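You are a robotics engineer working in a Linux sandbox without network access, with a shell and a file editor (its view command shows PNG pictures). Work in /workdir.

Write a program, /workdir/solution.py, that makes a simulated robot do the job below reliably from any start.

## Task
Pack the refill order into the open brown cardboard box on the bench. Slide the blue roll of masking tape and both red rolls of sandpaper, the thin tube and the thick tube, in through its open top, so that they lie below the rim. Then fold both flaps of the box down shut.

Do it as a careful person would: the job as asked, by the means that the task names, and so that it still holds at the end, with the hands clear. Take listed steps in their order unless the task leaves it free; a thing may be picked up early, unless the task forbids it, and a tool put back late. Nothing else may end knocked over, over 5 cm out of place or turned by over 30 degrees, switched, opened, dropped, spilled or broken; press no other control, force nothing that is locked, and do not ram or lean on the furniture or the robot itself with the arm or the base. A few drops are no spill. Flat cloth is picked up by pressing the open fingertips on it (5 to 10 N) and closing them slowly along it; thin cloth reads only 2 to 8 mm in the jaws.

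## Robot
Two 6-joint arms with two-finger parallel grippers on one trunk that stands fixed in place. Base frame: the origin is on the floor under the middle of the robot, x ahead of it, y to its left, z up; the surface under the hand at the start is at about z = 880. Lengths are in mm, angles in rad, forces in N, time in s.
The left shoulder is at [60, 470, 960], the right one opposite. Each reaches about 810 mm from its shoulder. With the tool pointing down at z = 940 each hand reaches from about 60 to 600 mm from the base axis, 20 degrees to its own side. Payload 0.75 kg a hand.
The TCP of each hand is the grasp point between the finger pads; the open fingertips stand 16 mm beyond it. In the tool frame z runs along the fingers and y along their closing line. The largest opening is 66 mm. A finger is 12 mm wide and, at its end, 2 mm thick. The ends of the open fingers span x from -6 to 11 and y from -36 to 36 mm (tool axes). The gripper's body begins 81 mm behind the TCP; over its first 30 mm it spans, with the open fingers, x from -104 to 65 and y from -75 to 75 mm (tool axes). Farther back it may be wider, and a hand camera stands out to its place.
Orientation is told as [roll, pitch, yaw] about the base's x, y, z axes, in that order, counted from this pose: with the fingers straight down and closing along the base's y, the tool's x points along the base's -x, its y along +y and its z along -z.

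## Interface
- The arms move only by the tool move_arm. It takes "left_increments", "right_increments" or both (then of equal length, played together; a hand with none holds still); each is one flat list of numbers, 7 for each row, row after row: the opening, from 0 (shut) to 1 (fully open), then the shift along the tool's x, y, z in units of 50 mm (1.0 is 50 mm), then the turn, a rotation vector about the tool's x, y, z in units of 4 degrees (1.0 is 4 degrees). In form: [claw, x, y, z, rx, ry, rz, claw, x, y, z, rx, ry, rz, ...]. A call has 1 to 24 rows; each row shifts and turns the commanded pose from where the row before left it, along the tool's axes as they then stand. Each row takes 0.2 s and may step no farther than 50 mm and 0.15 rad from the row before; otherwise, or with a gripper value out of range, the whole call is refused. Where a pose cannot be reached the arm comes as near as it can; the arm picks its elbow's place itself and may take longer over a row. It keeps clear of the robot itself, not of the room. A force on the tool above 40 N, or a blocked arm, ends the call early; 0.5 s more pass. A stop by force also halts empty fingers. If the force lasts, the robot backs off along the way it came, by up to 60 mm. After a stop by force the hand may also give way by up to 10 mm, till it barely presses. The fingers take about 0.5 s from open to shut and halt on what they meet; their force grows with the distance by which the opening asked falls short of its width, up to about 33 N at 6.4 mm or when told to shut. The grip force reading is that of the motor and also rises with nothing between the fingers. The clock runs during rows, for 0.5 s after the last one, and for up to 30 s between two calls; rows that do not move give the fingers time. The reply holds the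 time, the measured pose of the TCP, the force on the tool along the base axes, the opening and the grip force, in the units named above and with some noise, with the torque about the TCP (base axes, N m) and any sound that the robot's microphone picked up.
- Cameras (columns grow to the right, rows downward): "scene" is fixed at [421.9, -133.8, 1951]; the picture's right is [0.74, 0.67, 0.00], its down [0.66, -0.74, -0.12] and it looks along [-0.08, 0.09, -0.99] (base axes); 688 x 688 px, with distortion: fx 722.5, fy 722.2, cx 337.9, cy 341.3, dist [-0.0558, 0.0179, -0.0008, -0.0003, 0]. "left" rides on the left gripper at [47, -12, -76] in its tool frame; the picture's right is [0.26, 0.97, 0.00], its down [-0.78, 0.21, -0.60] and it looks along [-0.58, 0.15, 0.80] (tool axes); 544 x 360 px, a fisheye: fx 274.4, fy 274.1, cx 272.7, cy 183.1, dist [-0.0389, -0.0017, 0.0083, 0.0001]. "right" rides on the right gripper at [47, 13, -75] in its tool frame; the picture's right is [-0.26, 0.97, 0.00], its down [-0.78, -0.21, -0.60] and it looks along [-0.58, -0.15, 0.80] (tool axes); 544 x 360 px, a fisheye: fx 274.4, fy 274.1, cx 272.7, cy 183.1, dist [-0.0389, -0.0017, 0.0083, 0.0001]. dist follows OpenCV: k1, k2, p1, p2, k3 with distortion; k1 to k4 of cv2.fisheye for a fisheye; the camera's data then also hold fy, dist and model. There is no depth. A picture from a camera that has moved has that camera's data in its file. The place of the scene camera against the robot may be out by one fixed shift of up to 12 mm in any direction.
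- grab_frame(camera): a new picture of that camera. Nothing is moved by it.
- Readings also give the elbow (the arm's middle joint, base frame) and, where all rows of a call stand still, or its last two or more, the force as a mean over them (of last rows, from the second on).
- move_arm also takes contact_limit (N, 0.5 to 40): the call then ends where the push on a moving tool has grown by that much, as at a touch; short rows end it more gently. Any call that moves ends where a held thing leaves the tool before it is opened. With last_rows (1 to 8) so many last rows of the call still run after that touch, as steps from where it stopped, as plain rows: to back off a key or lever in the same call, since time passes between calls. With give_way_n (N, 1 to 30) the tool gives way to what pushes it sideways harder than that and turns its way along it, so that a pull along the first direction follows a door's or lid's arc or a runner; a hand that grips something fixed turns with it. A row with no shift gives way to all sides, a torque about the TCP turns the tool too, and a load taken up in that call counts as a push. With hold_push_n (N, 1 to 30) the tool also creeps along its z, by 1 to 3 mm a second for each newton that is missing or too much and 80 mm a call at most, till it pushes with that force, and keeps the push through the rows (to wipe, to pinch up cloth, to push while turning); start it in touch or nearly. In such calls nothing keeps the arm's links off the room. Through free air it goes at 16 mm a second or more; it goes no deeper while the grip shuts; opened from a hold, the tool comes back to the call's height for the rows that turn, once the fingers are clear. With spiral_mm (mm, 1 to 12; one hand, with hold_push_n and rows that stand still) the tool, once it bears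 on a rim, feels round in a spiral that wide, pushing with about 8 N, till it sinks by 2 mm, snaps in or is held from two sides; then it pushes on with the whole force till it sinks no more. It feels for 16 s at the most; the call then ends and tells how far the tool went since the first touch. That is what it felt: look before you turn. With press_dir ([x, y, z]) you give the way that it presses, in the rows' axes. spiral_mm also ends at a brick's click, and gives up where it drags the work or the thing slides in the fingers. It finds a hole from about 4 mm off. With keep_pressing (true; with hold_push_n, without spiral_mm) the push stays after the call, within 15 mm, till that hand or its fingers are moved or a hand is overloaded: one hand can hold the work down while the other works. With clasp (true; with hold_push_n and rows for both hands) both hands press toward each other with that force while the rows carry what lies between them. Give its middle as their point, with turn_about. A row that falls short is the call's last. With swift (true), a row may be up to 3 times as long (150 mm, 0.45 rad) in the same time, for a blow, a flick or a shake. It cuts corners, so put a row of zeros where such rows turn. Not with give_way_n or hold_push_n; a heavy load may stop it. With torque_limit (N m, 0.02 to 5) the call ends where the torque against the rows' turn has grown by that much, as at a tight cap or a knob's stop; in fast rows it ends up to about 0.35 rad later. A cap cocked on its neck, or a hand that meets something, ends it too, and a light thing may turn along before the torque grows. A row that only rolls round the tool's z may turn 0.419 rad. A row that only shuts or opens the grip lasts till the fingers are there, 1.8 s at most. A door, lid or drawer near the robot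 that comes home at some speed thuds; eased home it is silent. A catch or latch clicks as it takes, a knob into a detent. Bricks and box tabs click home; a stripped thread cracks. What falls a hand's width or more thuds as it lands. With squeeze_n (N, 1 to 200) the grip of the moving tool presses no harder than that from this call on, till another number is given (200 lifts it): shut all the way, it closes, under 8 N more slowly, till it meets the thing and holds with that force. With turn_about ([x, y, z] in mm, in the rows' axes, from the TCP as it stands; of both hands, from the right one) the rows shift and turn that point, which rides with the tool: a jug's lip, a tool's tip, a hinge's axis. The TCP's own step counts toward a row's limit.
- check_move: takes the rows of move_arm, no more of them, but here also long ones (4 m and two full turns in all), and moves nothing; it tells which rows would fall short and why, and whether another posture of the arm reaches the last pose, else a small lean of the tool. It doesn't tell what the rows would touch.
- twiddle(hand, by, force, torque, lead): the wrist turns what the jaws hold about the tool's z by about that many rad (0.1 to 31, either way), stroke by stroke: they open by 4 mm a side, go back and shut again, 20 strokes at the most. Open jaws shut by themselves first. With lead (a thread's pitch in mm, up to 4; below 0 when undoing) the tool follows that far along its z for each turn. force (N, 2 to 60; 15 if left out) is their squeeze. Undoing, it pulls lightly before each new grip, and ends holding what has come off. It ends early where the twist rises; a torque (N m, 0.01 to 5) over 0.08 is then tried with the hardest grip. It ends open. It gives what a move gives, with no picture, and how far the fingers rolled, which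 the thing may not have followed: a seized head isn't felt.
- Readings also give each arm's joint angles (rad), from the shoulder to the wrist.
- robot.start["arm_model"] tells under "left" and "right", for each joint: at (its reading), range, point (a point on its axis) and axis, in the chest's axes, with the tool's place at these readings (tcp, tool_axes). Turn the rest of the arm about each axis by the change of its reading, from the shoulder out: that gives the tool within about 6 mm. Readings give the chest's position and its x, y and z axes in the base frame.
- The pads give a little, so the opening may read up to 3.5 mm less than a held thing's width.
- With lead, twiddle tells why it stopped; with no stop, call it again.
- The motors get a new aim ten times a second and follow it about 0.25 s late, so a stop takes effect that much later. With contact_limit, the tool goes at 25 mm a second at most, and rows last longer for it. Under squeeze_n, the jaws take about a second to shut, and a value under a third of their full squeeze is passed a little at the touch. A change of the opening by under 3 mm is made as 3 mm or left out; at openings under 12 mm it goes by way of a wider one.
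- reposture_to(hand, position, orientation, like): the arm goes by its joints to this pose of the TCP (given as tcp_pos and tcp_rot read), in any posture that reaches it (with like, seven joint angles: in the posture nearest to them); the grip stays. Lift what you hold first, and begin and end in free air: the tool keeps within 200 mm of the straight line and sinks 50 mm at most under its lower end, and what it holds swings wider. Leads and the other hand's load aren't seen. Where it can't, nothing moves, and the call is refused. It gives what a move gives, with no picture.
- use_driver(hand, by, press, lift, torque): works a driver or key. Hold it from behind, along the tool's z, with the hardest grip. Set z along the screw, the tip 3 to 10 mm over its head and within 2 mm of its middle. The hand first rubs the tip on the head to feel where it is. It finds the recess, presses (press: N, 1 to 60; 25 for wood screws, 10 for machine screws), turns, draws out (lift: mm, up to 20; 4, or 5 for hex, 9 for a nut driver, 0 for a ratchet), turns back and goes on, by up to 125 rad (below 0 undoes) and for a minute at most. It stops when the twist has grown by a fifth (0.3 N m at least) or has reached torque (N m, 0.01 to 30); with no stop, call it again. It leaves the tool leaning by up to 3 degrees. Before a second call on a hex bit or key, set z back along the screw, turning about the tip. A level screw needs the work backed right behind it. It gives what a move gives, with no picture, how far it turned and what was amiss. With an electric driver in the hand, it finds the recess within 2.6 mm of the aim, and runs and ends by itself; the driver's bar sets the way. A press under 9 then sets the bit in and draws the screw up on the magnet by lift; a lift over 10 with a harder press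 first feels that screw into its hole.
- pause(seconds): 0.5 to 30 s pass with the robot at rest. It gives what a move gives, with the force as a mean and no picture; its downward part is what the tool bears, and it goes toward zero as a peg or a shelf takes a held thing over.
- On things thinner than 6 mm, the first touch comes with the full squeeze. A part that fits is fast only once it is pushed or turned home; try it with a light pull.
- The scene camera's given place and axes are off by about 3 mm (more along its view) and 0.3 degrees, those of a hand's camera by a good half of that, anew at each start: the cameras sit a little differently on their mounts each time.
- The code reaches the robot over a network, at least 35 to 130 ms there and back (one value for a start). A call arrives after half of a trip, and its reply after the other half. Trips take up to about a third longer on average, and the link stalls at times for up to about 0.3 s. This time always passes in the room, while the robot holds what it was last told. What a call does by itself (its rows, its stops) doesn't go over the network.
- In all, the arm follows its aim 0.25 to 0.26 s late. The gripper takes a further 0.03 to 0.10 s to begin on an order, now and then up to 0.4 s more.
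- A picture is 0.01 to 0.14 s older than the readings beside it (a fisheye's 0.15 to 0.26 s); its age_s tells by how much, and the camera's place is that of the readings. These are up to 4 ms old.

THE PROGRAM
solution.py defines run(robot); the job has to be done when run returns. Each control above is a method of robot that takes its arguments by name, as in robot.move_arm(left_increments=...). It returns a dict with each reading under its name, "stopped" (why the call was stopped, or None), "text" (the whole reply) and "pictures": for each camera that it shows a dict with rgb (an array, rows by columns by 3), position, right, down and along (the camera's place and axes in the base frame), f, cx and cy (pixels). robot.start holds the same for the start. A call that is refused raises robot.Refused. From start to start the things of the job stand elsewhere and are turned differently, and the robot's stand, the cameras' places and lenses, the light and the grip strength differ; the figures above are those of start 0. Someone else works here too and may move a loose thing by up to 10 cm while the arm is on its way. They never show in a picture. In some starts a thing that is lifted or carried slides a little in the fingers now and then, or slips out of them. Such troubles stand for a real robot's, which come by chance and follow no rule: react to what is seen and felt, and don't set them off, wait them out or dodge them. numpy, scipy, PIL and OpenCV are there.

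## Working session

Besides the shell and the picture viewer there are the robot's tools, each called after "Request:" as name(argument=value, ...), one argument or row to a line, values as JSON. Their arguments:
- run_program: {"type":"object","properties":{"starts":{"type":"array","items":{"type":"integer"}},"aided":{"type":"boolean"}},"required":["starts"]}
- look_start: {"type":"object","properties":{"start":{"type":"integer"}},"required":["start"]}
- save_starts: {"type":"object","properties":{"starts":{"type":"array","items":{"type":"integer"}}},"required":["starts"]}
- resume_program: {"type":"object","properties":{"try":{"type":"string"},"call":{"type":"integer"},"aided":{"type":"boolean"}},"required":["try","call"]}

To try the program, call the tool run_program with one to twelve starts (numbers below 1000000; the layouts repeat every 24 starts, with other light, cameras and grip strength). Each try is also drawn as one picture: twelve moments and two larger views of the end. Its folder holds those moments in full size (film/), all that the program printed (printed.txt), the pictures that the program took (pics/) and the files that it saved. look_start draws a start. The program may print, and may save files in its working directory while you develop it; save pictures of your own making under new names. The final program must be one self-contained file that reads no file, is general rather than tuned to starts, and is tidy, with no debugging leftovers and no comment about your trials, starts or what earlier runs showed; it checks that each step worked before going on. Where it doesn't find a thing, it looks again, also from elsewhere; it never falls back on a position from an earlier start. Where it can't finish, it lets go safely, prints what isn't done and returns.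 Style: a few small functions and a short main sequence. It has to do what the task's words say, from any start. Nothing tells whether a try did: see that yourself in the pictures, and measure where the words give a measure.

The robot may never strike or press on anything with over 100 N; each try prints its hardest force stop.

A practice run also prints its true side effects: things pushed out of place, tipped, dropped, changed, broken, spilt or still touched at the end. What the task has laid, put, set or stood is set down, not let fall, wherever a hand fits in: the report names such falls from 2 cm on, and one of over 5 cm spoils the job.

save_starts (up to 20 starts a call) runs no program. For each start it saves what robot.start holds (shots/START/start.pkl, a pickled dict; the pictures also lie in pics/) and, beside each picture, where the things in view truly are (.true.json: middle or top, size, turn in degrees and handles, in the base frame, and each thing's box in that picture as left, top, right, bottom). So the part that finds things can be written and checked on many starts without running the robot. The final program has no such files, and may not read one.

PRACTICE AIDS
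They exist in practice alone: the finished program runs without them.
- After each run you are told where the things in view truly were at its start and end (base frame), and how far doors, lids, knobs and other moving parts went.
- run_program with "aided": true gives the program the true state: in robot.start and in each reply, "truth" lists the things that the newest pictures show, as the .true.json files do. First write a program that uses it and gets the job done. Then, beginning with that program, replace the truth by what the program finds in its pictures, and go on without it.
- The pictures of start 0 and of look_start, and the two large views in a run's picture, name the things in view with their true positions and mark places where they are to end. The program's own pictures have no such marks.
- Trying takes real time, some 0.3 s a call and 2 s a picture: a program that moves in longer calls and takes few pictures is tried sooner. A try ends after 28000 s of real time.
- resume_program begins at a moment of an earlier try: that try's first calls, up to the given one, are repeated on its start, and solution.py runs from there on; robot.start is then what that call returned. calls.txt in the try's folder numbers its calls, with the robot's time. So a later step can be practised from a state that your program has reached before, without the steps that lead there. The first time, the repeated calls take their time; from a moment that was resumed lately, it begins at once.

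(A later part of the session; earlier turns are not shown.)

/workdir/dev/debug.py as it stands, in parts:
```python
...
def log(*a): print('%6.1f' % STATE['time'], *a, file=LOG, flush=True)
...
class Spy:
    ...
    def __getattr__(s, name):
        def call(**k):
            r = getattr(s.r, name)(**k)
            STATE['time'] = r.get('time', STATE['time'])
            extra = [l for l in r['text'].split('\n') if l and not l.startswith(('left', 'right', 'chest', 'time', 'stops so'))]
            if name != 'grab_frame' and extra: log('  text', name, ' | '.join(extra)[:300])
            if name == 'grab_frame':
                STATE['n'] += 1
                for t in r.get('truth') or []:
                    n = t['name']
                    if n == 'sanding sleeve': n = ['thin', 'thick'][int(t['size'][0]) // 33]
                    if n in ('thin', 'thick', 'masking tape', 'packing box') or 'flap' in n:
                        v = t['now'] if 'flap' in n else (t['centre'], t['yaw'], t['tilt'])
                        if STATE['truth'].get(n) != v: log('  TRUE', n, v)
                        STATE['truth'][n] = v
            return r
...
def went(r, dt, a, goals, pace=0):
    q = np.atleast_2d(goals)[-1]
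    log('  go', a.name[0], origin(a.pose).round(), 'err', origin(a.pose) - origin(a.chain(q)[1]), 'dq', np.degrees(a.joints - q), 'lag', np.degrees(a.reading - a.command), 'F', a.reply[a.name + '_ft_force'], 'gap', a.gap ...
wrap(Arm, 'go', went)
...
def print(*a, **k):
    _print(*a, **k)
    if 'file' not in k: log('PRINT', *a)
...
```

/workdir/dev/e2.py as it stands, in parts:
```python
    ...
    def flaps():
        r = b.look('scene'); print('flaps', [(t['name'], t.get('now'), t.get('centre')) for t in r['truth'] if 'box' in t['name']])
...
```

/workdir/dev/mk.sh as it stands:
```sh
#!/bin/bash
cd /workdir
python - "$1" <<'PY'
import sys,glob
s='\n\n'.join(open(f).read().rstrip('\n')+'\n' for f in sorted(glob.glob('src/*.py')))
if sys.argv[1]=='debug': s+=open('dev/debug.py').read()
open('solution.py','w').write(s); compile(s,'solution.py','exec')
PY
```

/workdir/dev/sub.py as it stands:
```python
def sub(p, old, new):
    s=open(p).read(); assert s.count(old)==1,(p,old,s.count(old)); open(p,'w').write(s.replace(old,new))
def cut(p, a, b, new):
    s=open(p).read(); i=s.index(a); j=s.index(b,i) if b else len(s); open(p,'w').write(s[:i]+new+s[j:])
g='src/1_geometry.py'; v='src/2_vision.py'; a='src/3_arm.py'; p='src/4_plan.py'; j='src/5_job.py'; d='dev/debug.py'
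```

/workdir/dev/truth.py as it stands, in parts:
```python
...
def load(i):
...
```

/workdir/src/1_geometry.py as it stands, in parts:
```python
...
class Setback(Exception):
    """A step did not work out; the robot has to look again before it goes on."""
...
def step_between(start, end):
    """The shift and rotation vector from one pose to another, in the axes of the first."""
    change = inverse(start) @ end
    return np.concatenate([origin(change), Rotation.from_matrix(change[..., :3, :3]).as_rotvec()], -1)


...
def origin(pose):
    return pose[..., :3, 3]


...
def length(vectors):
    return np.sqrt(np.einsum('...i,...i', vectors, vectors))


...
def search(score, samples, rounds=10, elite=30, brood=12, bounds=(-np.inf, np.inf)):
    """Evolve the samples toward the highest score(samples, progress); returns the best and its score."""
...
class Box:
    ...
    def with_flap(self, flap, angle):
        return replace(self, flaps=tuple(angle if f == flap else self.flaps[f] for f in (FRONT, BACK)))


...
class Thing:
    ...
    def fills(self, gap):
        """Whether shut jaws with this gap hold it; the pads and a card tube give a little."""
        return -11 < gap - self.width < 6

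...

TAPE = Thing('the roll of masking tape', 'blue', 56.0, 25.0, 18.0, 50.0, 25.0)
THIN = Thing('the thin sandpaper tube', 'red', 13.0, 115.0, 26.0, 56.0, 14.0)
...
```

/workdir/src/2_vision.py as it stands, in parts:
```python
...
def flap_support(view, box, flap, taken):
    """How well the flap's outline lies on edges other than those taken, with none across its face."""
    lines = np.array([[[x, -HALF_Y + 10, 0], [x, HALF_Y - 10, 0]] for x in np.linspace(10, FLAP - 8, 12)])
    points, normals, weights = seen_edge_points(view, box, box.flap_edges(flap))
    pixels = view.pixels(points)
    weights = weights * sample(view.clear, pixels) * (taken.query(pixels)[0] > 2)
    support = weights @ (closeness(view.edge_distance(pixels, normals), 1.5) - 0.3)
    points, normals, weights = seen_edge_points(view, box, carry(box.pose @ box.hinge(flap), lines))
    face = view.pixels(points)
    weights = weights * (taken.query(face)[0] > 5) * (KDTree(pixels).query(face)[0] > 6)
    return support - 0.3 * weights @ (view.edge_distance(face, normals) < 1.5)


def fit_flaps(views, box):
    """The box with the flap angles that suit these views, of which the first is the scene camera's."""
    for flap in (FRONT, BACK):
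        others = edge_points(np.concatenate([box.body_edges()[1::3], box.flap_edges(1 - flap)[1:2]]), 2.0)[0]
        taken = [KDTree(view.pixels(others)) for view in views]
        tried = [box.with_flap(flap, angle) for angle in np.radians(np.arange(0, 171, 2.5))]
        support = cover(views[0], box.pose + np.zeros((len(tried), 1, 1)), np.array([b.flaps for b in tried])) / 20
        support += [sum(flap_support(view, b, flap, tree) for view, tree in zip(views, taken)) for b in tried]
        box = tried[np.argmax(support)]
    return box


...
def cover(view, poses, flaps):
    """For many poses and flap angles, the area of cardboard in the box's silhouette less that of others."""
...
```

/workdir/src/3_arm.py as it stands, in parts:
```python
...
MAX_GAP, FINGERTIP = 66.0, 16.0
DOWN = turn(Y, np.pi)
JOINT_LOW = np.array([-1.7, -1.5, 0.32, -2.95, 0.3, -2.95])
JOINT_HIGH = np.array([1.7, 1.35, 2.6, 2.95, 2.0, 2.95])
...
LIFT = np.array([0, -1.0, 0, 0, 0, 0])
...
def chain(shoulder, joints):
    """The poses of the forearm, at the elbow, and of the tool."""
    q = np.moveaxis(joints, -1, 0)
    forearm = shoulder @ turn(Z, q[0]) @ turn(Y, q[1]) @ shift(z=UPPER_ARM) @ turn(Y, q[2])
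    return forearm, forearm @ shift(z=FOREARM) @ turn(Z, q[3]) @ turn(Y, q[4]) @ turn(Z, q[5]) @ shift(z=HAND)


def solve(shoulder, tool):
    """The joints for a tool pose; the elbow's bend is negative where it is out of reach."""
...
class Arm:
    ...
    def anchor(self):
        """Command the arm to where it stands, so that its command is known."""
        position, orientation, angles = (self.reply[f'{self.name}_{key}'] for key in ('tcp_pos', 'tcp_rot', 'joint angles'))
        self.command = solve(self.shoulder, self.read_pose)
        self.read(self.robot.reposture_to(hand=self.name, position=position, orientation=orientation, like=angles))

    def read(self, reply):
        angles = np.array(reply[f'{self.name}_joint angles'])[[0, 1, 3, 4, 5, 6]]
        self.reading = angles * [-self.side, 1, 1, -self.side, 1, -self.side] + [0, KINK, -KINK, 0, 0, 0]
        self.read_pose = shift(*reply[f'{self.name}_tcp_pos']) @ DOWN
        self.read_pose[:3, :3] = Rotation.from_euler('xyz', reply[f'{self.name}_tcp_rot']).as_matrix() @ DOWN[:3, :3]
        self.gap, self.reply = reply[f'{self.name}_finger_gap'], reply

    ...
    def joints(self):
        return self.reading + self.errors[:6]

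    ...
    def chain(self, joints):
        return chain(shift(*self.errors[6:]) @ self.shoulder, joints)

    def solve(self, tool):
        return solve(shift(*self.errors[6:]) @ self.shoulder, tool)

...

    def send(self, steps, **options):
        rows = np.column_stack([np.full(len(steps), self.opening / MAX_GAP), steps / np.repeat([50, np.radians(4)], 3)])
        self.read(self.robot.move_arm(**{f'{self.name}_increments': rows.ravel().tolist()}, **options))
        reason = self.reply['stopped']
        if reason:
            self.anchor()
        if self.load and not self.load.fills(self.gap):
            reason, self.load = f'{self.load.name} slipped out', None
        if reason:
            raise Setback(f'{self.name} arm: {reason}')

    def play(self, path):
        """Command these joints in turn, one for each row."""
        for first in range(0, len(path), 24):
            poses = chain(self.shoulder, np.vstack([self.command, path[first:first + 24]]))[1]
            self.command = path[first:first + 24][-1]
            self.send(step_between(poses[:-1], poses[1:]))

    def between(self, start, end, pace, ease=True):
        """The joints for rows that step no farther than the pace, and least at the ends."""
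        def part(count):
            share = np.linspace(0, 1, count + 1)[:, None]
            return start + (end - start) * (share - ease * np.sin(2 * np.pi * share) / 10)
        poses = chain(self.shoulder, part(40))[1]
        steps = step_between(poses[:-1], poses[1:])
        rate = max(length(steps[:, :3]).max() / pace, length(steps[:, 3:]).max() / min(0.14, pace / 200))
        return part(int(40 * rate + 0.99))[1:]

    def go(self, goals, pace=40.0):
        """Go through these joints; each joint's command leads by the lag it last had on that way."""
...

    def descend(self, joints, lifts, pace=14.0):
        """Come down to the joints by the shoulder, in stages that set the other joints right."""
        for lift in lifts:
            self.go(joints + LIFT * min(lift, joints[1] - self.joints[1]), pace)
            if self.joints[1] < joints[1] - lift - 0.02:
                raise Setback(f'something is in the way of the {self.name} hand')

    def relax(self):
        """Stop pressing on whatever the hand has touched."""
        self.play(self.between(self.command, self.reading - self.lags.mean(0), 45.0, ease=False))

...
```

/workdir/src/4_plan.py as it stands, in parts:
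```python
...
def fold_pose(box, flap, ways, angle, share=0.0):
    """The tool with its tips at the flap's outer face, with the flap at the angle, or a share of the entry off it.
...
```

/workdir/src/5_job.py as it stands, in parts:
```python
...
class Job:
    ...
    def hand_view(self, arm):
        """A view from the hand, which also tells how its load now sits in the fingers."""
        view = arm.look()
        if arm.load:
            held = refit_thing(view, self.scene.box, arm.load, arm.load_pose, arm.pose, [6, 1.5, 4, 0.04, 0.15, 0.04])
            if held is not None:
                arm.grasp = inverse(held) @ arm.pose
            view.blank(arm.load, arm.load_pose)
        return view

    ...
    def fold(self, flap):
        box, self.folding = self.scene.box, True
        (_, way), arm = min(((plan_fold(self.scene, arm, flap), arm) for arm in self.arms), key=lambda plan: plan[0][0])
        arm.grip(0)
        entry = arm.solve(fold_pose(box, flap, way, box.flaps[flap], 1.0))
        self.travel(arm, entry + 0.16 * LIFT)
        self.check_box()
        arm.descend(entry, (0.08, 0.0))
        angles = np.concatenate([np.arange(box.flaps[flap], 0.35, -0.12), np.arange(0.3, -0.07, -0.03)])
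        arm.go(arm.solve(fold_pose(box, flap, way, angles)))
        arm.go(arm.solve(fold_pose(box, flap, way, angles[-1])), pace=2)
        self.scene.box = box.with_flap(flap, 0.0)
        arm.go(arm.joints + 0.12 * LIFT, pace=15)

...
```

```bash
cd /workdir && python - <<'EOF'
exec(open('dev/sub.py').read())
sub(v,"(taken.query(pixels)[0] > 2)","(taken.query(pixels)[0] > 4)")
sub(v,"""        tried = [box.with_flap(flap, angle) for angle in np.radians(np.arange(0, 171, 2.5))]
        support = cover(views[0], box.pose + np.zeros((len(tried), 1, 1)), np.array([b.flaps for b in tried])) / 20
""","""        tried = [box] + [box.with_flap(flap, angle) for angle in np.radians(np.arange(0, 171, 2.5))]
        support = cover(views[0], box.pose + np.zeros((len(tried), 1, 1)), np.array([b.flaps for b in tried])) / 20
        support[0] += 2 * len(views)
""")
sub(a,"JOINT_LOW = np.array([-1.7, -1.5, 0.32,","JOINT_LOW = np.array([-1.7, -1.5, 0.37,")
sub(g,"18.0, 50.0, 25.0)","18.0, 50.0, 32.0)")
cut(a,"    def send(","    def between",'''    def send(self, steps, **options):
        """Run the rows; returns why they were stopped, if they were."""
        rows = np.column_stack([np.full(len(steps), self.opening / MAX_GAP), steps / np.repeat([50, np.radians(4)], 3)])
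        self.read(self.robot.move_arm(**{f'{self.name}_increments': rows.ravel().tolist()}, **options))
        reason = self.reply['stopped']
        if reason:
            self.anchor()
        if self.load and not self.load.fills(self.gap):
            lost, self.load = self.load, None
            raise Setback(f'{lost.name} slipped out of the fingers')
        return reason

    def play(self, path):
        """Command these joints, one set a row. Friction alone can stop the arm, so it goes on unless it is stuck."""
        stops = []
        while len(path):
            rows, path = path[:24], path[24:]
            poses = chain(self.shoulder, np.vstack([self.command, rows]))[1]
            self.command = rows[-1]
            if self.send(step_between(poses[:-1], poses[1:])):
                stops.append(origin(self.pose))
                if len(stops) > 8 or np.sum(length(np.array(stops) - stops[-1]) < 4) > 2:
                    raise Setback(f'the {self.name} arm is held back')
                rest = np.vstack([rows[np.argmin(length(rows - self.command)):], path])
                path = np.vstack([self.between(self.command, rest[0], 8.0), rest[1:]])

''')
sub(a,"        rate = max(length(steps[:, :3]).max() / pace,","        pace = min(pace, 45 * max(min(start[2], end[2]), JOINT_LOW[2]))\n        rate = max(length(steps[:, :3]).max() / pace,")
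sub(a,'"""The joints for rows that step no farther than the pace, and least at the ends."""','"""The joints for rows that step no farther than the pace, less at the ends and with a straight elbow."""')
cut(a,"    def descend(","    def relax",'''    def descend(self, joints, lifts):
        """Come down to the joints by the shoulder, in stages that set the other joints right."""
        for goal in joints + np.outer(lifts, LIFT):
            for allowed in (0, 5, 9):
                if self.height_over(goal) > allowed:
                    self.go(goal, pace=14)
            if self.height_over(goal) > 10:
                raise Setback(f'something is in the way of the {self.name} hand')

    def height_over(self, joints):
        return (self.pose - self.chain(joints)[1])[Z, 3]

''')
sub(j,"[6, 1.5, 4, 0.04, 0.15, 0.04]","[6, 1.5, 4, 0.07, 0.15, 0.04]")
cut(j,"        angles = np.concatenate([np.arange(box.flaps[flap], 0.35","        self.scene.box = box.with_flap",'''        arm.go(arm.solve(fold_pose(box, flap, way, np.linspace(max(box.flaps[flap], 0.15), 0.15, 20))))
        for _ in range(2):
            arm.go(arm.solve(fold_pose(box, flap, way, -0.05)), pace=1.5)
''')
sub(d,"'F', a.reply[a.name + '_ft_force'], 'gap', a.gap)","'F', a.reply[a.name + '_ft_force'], 'gap', a.gap, 'el %.2f' % a.joints[2])")
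sub(d,"' | '.join(extra)[:300]","' | '.join(extra)[:110]")
EOF
dev/mk.sh debug
cat > dev/sum.py <<'EOF'
import sys,re
for d in sys.argv[1:]:
    L=open(d+'/log.txt').read().split('\n')
    ev=[l[:6].strip()+' '+l[13:].replace('Looking again: ','')[:60] for l in L if 'PRINT' in l]
    box=[re.search(r'\[(.*?)\], (\S+),',l) for l in L if 'TRUE packing box (' in l]
    fl=[l[26:].replace(' flap','') for l in L if 'TRUE packing box' in l and 'flap' in l]
    last={}
    for l in L:
        m=re.search(r'TRUE (thin|thick|masking tape) \(\[(.*?)\], \S+ (\d+)',l)
        if m: last[m[1][:5]]=m[2].replace('.0','')+' t'+m[3]
    print(d[5:],'thuds',sum('thud' in l for l in L),'stops',sum('text' in l and 'stopped' in l for l in L),'box',[b[1].replace('.0','')[:-5]+' '+b[2] for b in box],fl[2:])
    print('    ',last,ev)
EOF
```

```text
(no output)
```

Request:
run_program(
  starts=[2,7,8,9,10,11],
  aided=true,
)

```text
start 2: the program ran to its end; ended at 632 s after 248 calls; force stops 7, the hardest at 40 N; side effects: none; picture: runs/012_start2/film.png
truly, at the start (base frame, mm): sanding sleeve middle [440.0, -197.0, 893.0], turned 0.0 degrees; packing box inside top [470.0, 70.0, 884.0], turned -90.0 degrees; sanding sleeve middle [488.0, -264.0, 937.0], turned 96.0 degrees; masking tape middle [445.0, 286.0, 892.0], turned 68.0 degrees; packing box front flap middle [348.0, 70.0, 1028.0], turned to 115.0 degrees (shut 0.0, open 200.0); packing box back flap middle [569.0, 70.0, 1032.0], turned to 88.0 degrees (shut 0.0, open 200.0); packing box middle [470.0, 70.0, 930.0], turned -90.0 degrees
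truly, at the end (base frame, mm): sanding sleeve middle [471.0, 4.0, 897.0], turned 140.0 degrees; sanding sleeve middle [442.0, 89.0, 904.0], turned 36.0 degrees; masking tape middle [507.0, 130.0, 896.0], turned 170.0 degrees; packing box front flap middle [419.0, 71.0, 982.0], turned to -0.0 degrees (shut 0.0, open 200.0); packing box back flap middle [521.0, 70.0, 982.0], turned to -0.0 degrees (shut 0.0, open 200.0); grimy cabinet lock middle [359.0, 590.0, 890.0], turned -88.0 degrees; shop scale tare button middle [481.0, -580.0, 944.0], slid to -0.0 (shut 0.0, open 2.0); ultrasonic bath start button middle [477.0, 560.0, 916.0], slid to -0.0 (shut 0.0, open 4.0); grimy cabinet lock middle [429.0, 590.0, 890.0], turned -90.0 degrees; shop scale middle [625.0, -520.0, 1090.0], turned -90.0 degrees; finishing room light switch middle [0.0, -745.0, 1301.0], turned to 50.0 degrees (shut 0.0, open 50.0)
truly, parts that move: packing box front flap turns from 0 (shut) to 200 (open) degrees: 115 at the start, -0 to 115.1 on the way, -0 at the end; packing box back flap turns from 0 (shut) to 200 (open) degrees: 88 at the start, -0 to 88 on the way, -0 at the end; ultrasonic bath start button slides from 0 (shut) to 4 (open) mm: -0 at the start, -0 to -0 on the way, -0 at the end; shop scale tare button slides from 0 (shut) to 2 (open) mm: -0 at the start, -0 to -0 on the way, -0 at the end; foam drawer slides from 0 (shut) to 357 (open) mm: 0 at the start, 0 to 0 on the way, 0 at the end; finishing room light switch turns from 0 (shut) to 50 (open) degrees: 50 at the start, 50 to 50 on the way, 50 at the end; polisher mop turns from 0 (shut) to 360 (open) degrees: -0 at the start, -0 to -0 on the way, -0 at the end
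Not done: []

start 7: the program ran to its end; ended at 730 s after 286 calls; force stops 0; side effects: none; picture: runs/012_start7/film.png
truly, at the start (base frame, mm): sanding sleeve middle [440.0, -197.0, 893.0], turned 0.0 degrees; packing box inside top [470.0, 70.0, 884.0], turned -90.0 degrees; sanding sleeve middle [507.0, -109.0, 937.0], turned -56.0 degrees; masking tape middle [429.0, 375.0, 892.0], turned -138.0 degrees; packing box front flap middle [348.0, 70.0, 1028.0], turned to 115.0 degrees (shut 0.0, open 200.0); packing box back flap middle [569.0, 70.0, 1032.0], turned to 88.0 degrees (shut 0.0, open 200.0); packing box middle [470.0, 70.0, 930.0], turned -90.0 degrees
truly, at the end (base frame, mm): sanding sleeve middle [448.0, 16.0, 897.0], turned -32.0 degrees; sanding sleeve middle [517.0, 39.0, 904.0], turned 172.0 degrees; masking tape middle [439.0, 127.0, 896.0], turned -78.0 degrees; packing box front flap middle [420.0, 69.0, 982.0], turned to -0.0 degrees (shut 0.0, open 200.0); packing box back flap middle [522.0, 70.0, 982.0], turned to -0.0 degrees (shut 0.0, open 200.0); grimy cabinet lock middle [359.0, 590.0, 890.0], turned -88.0 degrees; shop scale tare button middle [481.0, -580.0, 944.0], slid to -0.0 (shut 0.0, open 2.0); grimy cabinet lock middle [429.0, 590.0, 890.0], turned -90.0 degrees; shop scale middle [625.0, -520.0, 1090.0], turned -90.0 degrees
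truly, parts that move: packing box front flap turns from 0 (shut) to 200 (open) degrees: 115 at the start, -0 to 115 on the way, -0 at the end; packing box back flap turns from 0 (shut) to 200 (open) degrees: 88 at the start, -0 to 88 on the way, -0 at the end; ultrasonic bath start button slides from 0 (shut) to 4 (open) mm: -0 at the start, -0 to -0 on the way, -0 at the end; polisher mop turns from 0 (shut) to 360 (open) degrees: -0 at the start, -0 to -0 on the way, -0 at the end; foam drawer slides from 0 (shut) to 357 (open) mm: 0 at the start, 0 to 0 on the way, 0 at the end; shop scale tare button slides from 0 (shut) to 2 (open) mm: -0 at the start, -0 to -0 on the way, -0 at the end
Looking again: the thin sandpaper tube is no longer where it was.
Looking again: the thick sandpaper tube is no longer where it was.
Not done: []

start 8: the program ran to its end; ended at 599 s after 235 calls; force stops 0; side effects: none; picture: runs/012_start8/film.png
truly, at the start (base frame, mm): sanding sleeve middle [440.0, -197.0, 893.0], turned 0.0 degrees; packing box inside top [470.0, 70.0, 884.0], turned -90.0 degrees; sanding sleeve middle [513.0, -241.0, 937.0], turned 40.0 degrees; masking tape middle [412.0, 329.0, 892.0], turned 0.0 degrees; packing box front flap middle [348.0, 70.0, 1028.0], turned to 115.0 degrees (shut 0.0, open 200.0); packing box back flap middle [569.0, 70.0, 1032.0], turned to 88.0 degrees (shut 0.0, open 200.0); shop scale tare button middle [481.0, -580.0, 944.0], slid to -0.0 (shut 0.0, open 2.0); packing box middle [470.0, 70.0, 930.0], turned -90.0 degrees; shop scale middle [625.0, -520.0, 1090.0], turned -90.0 degrees
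truly, at the end (base frame, mm): sanding sleeve middle [512.0, 20.0, 897.0], turned 147.0 degrees; sanding sleeve middle [440.0, 35.0, 904.0], turned 10.0 degrees; masking tape middle [505.0, 126.0, 896.0], turned 80.0 degrees; packing box front flap middle [419.0, 70.0, 982.0], turned to -0.0 degrees (shut 0.0, open 200.0); packing box back flap middle [521.0, 70.0, 982.0], turned to -0.0 degrees (shut 0.0, open 200.0); shop scale tare button middle [481.0, -580.0, 944.0], slid to -0.0 (shut 0.0, open 2.0); shop scale middle [625.0, -520.0, 1090.0], turned -90.0 degrees
truly, parts that move: packing box front flap turns from 0 (shut) to 200 (open) degrees: 115 at the start, -0 to 115 on the way, -0 at the end; packing box back flap turns from 0 (shut) to 200 (open) degrees: 88 at the start, -0 to 88 on the way, -0 at the end; shop scale tare button slides from 0 (shut) to 2 (open) mm: -0 at the start, -0 to -0 on the way, -0 at the end; ultrasonic bath start button slides from 0 (shut) to 4 (open) mm: -0 at the start, -0 to -0 on the way, -0 at the end; polisher mop turns from 0 (shut) to 360 (open) degrees: -0 at the start, -0 to -0 on the way, -0 at the end; foam drawer slides from 0 (shut) to 357 (open) mm: 0 at the start, 0 to 0 on the way, 0 at the end
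Not done: []

start 9: the program ran to its end; ended at 613 s after 241 calls; force stops 0; side effects: none; picture: runs/012_start9/film.png
truly, at the start (base frame, mm): sanding sleeve middle [490.0, -247.0, 893.0], turned 0.0 degrees; packing box inside top [520.0, 20.0, 884.0], turned -90.0 degrees; sanding sleeve middle [544.0, -232.0, 937.0], turned 113.0 degrees; masking tape middle [449.0, 309.0, 892.0], turned 157.0 degrees; packing box front flap middle [398.0, 20.0, 1028.0], turned to 115.0 degrees (shut 0.0, open 200.0); packing box back flap middle [619.0, 20.0, 1032.0], turned to 88.0 degrees (shut 0.0, open 200.0); grimy cabinet lock middle [409.0, 540.0, 890.0], turned -88.0 degrees; grimy cabinet lock middle [479.0, 540.0, 890.0], turned -90.0 degrees; ultrasonic bath start button middle [527.0, 510.0, 916.0], slid to -0.0 (shut 0.0, open 4.0); shop scale tare button middle [531.0, -630.0, 944.0], slid to -0.0 (shut 0.0, open 2.0); tarnished brass finger plate middle [405.0, 740.0, 886.0], turned -94.0 degrees; polisher mop middle [645.0, 731.0, 1050.0], turned to -0.0 degrees (shut 0.0, open 360.0); shop scale middle [675.0, -570.0, 1090.0], turned -90.0 degrees
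truly, at the end (base frame, mm): sanding sleeve middle [564.0, -25.0, 904.0], turned -2.0 degrees; packing box front flap middle [468.0, 19.0, 982.0], turned to -0.0 degrees (shut 0.0, open 200.0); packing box back flap middle [570.0, 19.0, 982.0], turned to -0.0 degrees (shut 0.0, open 200.0); grimy cabinet lock middle [409.0, 540.0, 890.0], turned -88.0 degrees; grimy cabinet lock middle [479.0, 540.0, 890.0], turned -90.0 degrees; ultrasonic bath start button middle [527.0, 510.0, 916.0], slid to -0.0 (shut 0.0, open 4.0); shop scale tare button middle [531.0, -630.0, 944.0], slid to -0.0 (shut 0.0, open 2.0)
truly, parts that move: packing box front flap turns from 0 (shut) to 200 (open) degrees: 115 at the start, -0 to 115.1 on the way, -0 at the end; packing box back flap turns from 0 (shut) to 200 (open) degrees: 88 at the start, -0 to 88 on the way, -0 at the end; ultrasonic bath start button slides from 0 (shut) to 4 (open) mm: -0 at the start, -0 to -0 on the way, -0 at the end; shop scale tare button slides from 0 (shut) to 2 (open) mm: -0 at the start, -0 to -0 on the way, -0 at the end; polisher mop turns from 0 (shut) to 360 (open) degrees: -0 at the start, -0 to -0 on the way, -0 at the end; foam drawer slides from 0 (shut) to 357 (open) mm: 0 at the start, 0 to 0 on the way, 0 at the end; paper drawer slides from 0 (shut) to 357 (open) mm: 0 at the start, 0 to 0 on the way, 0 at the end
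Not done: []

start 10: the program ran to its end; ended at 897 s after 342 calls; force stops 0; side effects: none; picture: runs/012_start10/film.png
truly, at the start (base frame, mm): sanding sleeve middle [440.0, -297.0, 893.0], turned 0.0 degrees; packing box inside top [470.0, -30.0, 884.0], turned -90.0 degrees; sanding sleeve middle [686.0, -256.0, 937.0], turned 51.0 degrees; masking tape middle [469.0, 197.0, 892.0], turned -51.0 degrees; packing box front flap middle [348.0, -30.0, 1028.0], turned to 115.0 degrees (shut 0.0, open 200.0); packing box back flap middle [569.0, -30.0, 1032.0], turned to 88.0 degrees (shut 0.0, open 200.0); grimy cabinet lock middle [359.0, 490.0, 890.0], turned -88.0 degrees; grimy cabinet lock middle [429.0, 490.0, 890.0], turned -90.0 degrees; ultrasonic bath start button middle [477.0, 460.0, 916.0], slid to -0.0 (shut 0.0, open 4.0); packing box middle [470.0, -30.0, 930.0], turned -90.0 degrees; tarnished brass finger plate middle [355.0, 690.0, 886.0], turned -94.0 degrees; polisher mop middle [595.0, 681.0, 1050.0], turned to -0.0 degrees (shut 0.0, open 360.0)
truly, at the end (base frame, mm): sanding sleeve middle [497.0, -86.0, 897.0], turned -146.0 degrees; masking tape middle [498.0, 27.0, 896.0], turned -12.0 degrees; packing box front flap middle [413.0, -35.0, 982.0], turned to -0.0 degrees (shut 0.0, open 200.0); packing box back flap middle [515.0, -36.0, 982.0], turned to -0.0 degrees (shut 0.0, open 200.0); grimy cabinet lock middle [359.0, 490.0, 890.0], turned -88.0 degrees; grimy cabinet lock middle [429.0, 490.0, 890.0], turned -90.0 degrees; ultrasonic bath start button middle [477.0, 460.0, 916.0], slid to -0.0 (shut 0.0, open 4.0); tarnished brass finger plate middle [355.0, 690.0, 886.0], turned -94.0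 degrees; polisher mop middle [595.0, 681.0, 1050.0], turned to -0.0 degrees (shut 0.0, open 360.0); shop scale middle [625.0, -620.0, 1090.0], turned -90.0 degrees
truly, parts that move: packing box front flap turns from 0 (shut) to 200 (open) degrees: 115 at the start, -0 to 115 on the way, -0 at the end; packing box back flap turns from 0 (shut) to 200 (open) degrees: 88 at the start, -0 to 88 on the way, -0 at the end; ultrasonic bath start button slides from 0 (shut) to 4 (open) mm: -0 at the start, -0 to -0 on the way, -0 at the end; polisher mop turns from 0 (shut) to 360 (open) degrees: -0 at the start, -0 to -0 on the way, -0 at the end; shop scale tare button slides from 0 (shut) to 2 (open) mm: -0 at the start, -0 to -0 on the way, -0 at the end; foam drawer slides from 0 (shut) to 357 (open) mm: 0 at the start, 0 to 0 on the way, 0 at the end; paper drawer slides from 0 (shut) to 357 (open) mm: 0 at the start, 0 to 0 on the way, 0 at the end
Looking again: the thick sandpaper tube is no longer where it was.
Looking again: the thick sandpaper tube is no longer where it was.
Looking again: the thick sandpaper tube is no longer where it was.
Looking again: the thick sandpaper tube is no longer where it was.
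Not done: []

start 11: the program ran to its end; ended at 638 s after 245 calls; force stops 0; side effects: none; picture: runs/012_start11/film.png
truly, at the start (base frame, mm): sanding sleeve middle [490.0, -247.0, 893.0], turned 0.0 degrees; packing box inside top [520.0, 20.0, 884.0], turned -90.0 degrees; sanding sleeve middle [706.0, -281.0, 937.0], turned 94.0 degrees; masking tape middle [479.0, 271.0, 892.0], turned -148.0 degrees; packing box front flap middle [398.0, 20.0, 1028.0], turned to 115.0 degrees (shut 0.0, open 200.0); packing box back flap middle [619.0, 20.0, 1032.0], turned to 88.0 degrees (shut 0.0, open 200.0); shop scale tare button middle [531.0, -630.0, 944.0], slid to -0.0 (shut 0.0, open 2.0); packing box middle [520.0, 20.0, 930.0], turned -90.0 degrees; shop scale middle [675.0, -570.0, 1090.0], turned -90.0 degrees
truly, at the end (base frame, mm): packing box inside top [519.0, 19.0, 884.0], turned -90.0 degrees; sanding sleeve middle [494.0, 37.0, 904.0], turned 37.0 degrees; masking tape middle [556.0, 82.0, 896.0], turned -171.0 degrees; packing box front flap middle [468.0, 19.0, 982.0], turned to -0.0 degrees (shut 0.0, open 200.0); packing box back flap middle [570.0, 20.0, 982.0], turned to -0.0 degrees (shut 0.0, open 200.0); grimy cabinet lock middle [409.0, 540.0, 890.0], turned -88.0 degrees; grimy cabinet lock middle [479.0, 540.0, 890.0], turned -90.0 degrees; ultrasonic bath start button middle [527.0, 510.0, 916.0], slid to -0.0 (shut 0.0, open 4.0); shop scale tare button middle [531.0, -630.0, 944.0], slid to -0.0 (shut 0.0, open 2.0); tarnished brass finger plate middle [405.0, 740.0, 886.0], turned -94.0 degrees; finishing room light switch middle [50.0, -795.0, 1301.0], turned to 50.0 degrees (shut 0.0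, open 50.0)
truly, parts that move: packing box front flap turns from 0 (shut) to 200 (open) degrees: 115 at the start, -0 to 115 on the way, -0 at the end; packing box back flap turns from 0 (shut) to 200 (open) degrees: 88 at the start, -0 to 88 on the way, -0 at the end; shop scale tare button slides from 0 (shut) to 2 (open) mm: -0 at the start, -0 to -0 on the way, -0 at the end; ultrasonic bath start button slides from 0 (shut) to 4 (open) mm: -0 at the start, -0 to -0 on the way, -0 at the end; foam drawer slides from 0 (shut) to 357 (open) mm: 0 at the start, 0 to 0 on the way, 0 at the end; finishing room light switch turns from 0 (shut) to 50 (open) degrees: 50 at the start, 50 to 50 on the way, 50 at the end; polisher mop turns from 0 (shut) to 360 (open) degrees: -0 at the start, -0 to -0 on the way, -0 at the end
Not done: []
```

```bash
cd /workdir; ls; ls runs; wc -l src/*.py; python dev/sum.py runs/012_start*
```

```text
dev
pics
runs
shots
solution.py
src
start0
003_start0
004_start0
007_start1
007_start2
007_start3
007_start4
007_start5
007_start6
008_start0
009_start0
009_start1
010_start0
010_start2
010_start3
010_start4
010_start5
010_start6
011_start2
012_start10
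012_start11
012_start2
012_start7
012_start8
012_start9
  232 src/1_geometry.py
  363 src/2_vision.py
  212 src/3_arm.py
  217 src/4_plan.py
  195 src/5_job.py
 1219 total
012_start10 thuds 1 stops 0 box ['470, -30 -90.0', '468, -32 -90.0', '464, -35 -91.0'] ['front -0.0', 'back -0.0']
     {'thin': '497, -86, 897 t90', 'thick': '423, -59, 904 t90', 'maski': '498, 27, 896 t0'} ['309.6 the thick sandpaper tube is no longer where it was.', '384.4 the thick sandpaper tube is no longer where it was.', '460.3 the thick sandpaper tube is no longer where it was.', '535.5 the thick sandpaper tube is no longer where it was.', '896.6 Not done: []']
012_start11 thuds 1 stops 0 box ['520, 20 -90.0', '519, 19 -90.0'] ['front -0.0', 'back -0.0']
     {'thin': '556, -38, 897 t90', 'thick': '494, 37, 904 t90', 'maski': '556, 82, 896 t0'} ['637.8 Not done: []']
012_start2 thuds 1 stops 7 box ['470, 70 -90.0', '469, 71 -90.0', '470, 70 -90.0', '470, 71 -90.0'] ['front 115.1', 'front -0.0', 'back -0.0']
     {'thin': '471, 4, 897 t90', 'thick': '442, 89, 904 t90', 'maski': '507, 130, 896 t0'} ['631.9 Not done: []']
012_start7 thuds 2 stops 0 box ['470, 70 -90.0', '471, 69 -90.0', '471, 70 -90.0'] ['front -0.0', 'back -0.0']
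     {'thin': '448, 16, 897 t90', 'thick': '517, 39, 904 t90', 'maski': '439, 127, 896 t0'} ['187.3 the thin sandpaper tube is no longer where it was.', '376.8 the thick sandpaper tube is no longer where it was.', '730.4 Not done: []']
012_start8 thuds 2 stops 0 box ['470, 70 -90.0'] ['front -0.0', 'back -0.0']
     {'thin': '512, 20, 897 t90', 'thick': '440, 35, 904 t90', 'maski': '505, 126, 896 t0'} ['598.8 Not done: []']
012_start9 thuds 1 stops 0 box ['520, 20 -90.0', '519, 20 -90.0', '519, 19 -90.0'] ['front 115.1', 'front -0.0', 'back -0.0']
     {'thin': '598, 4, 897 t90', 'thick': '564, -25, 904 t90', 'maski': '486, 42, 896 t0'} ['612.9 Not done: []']
```

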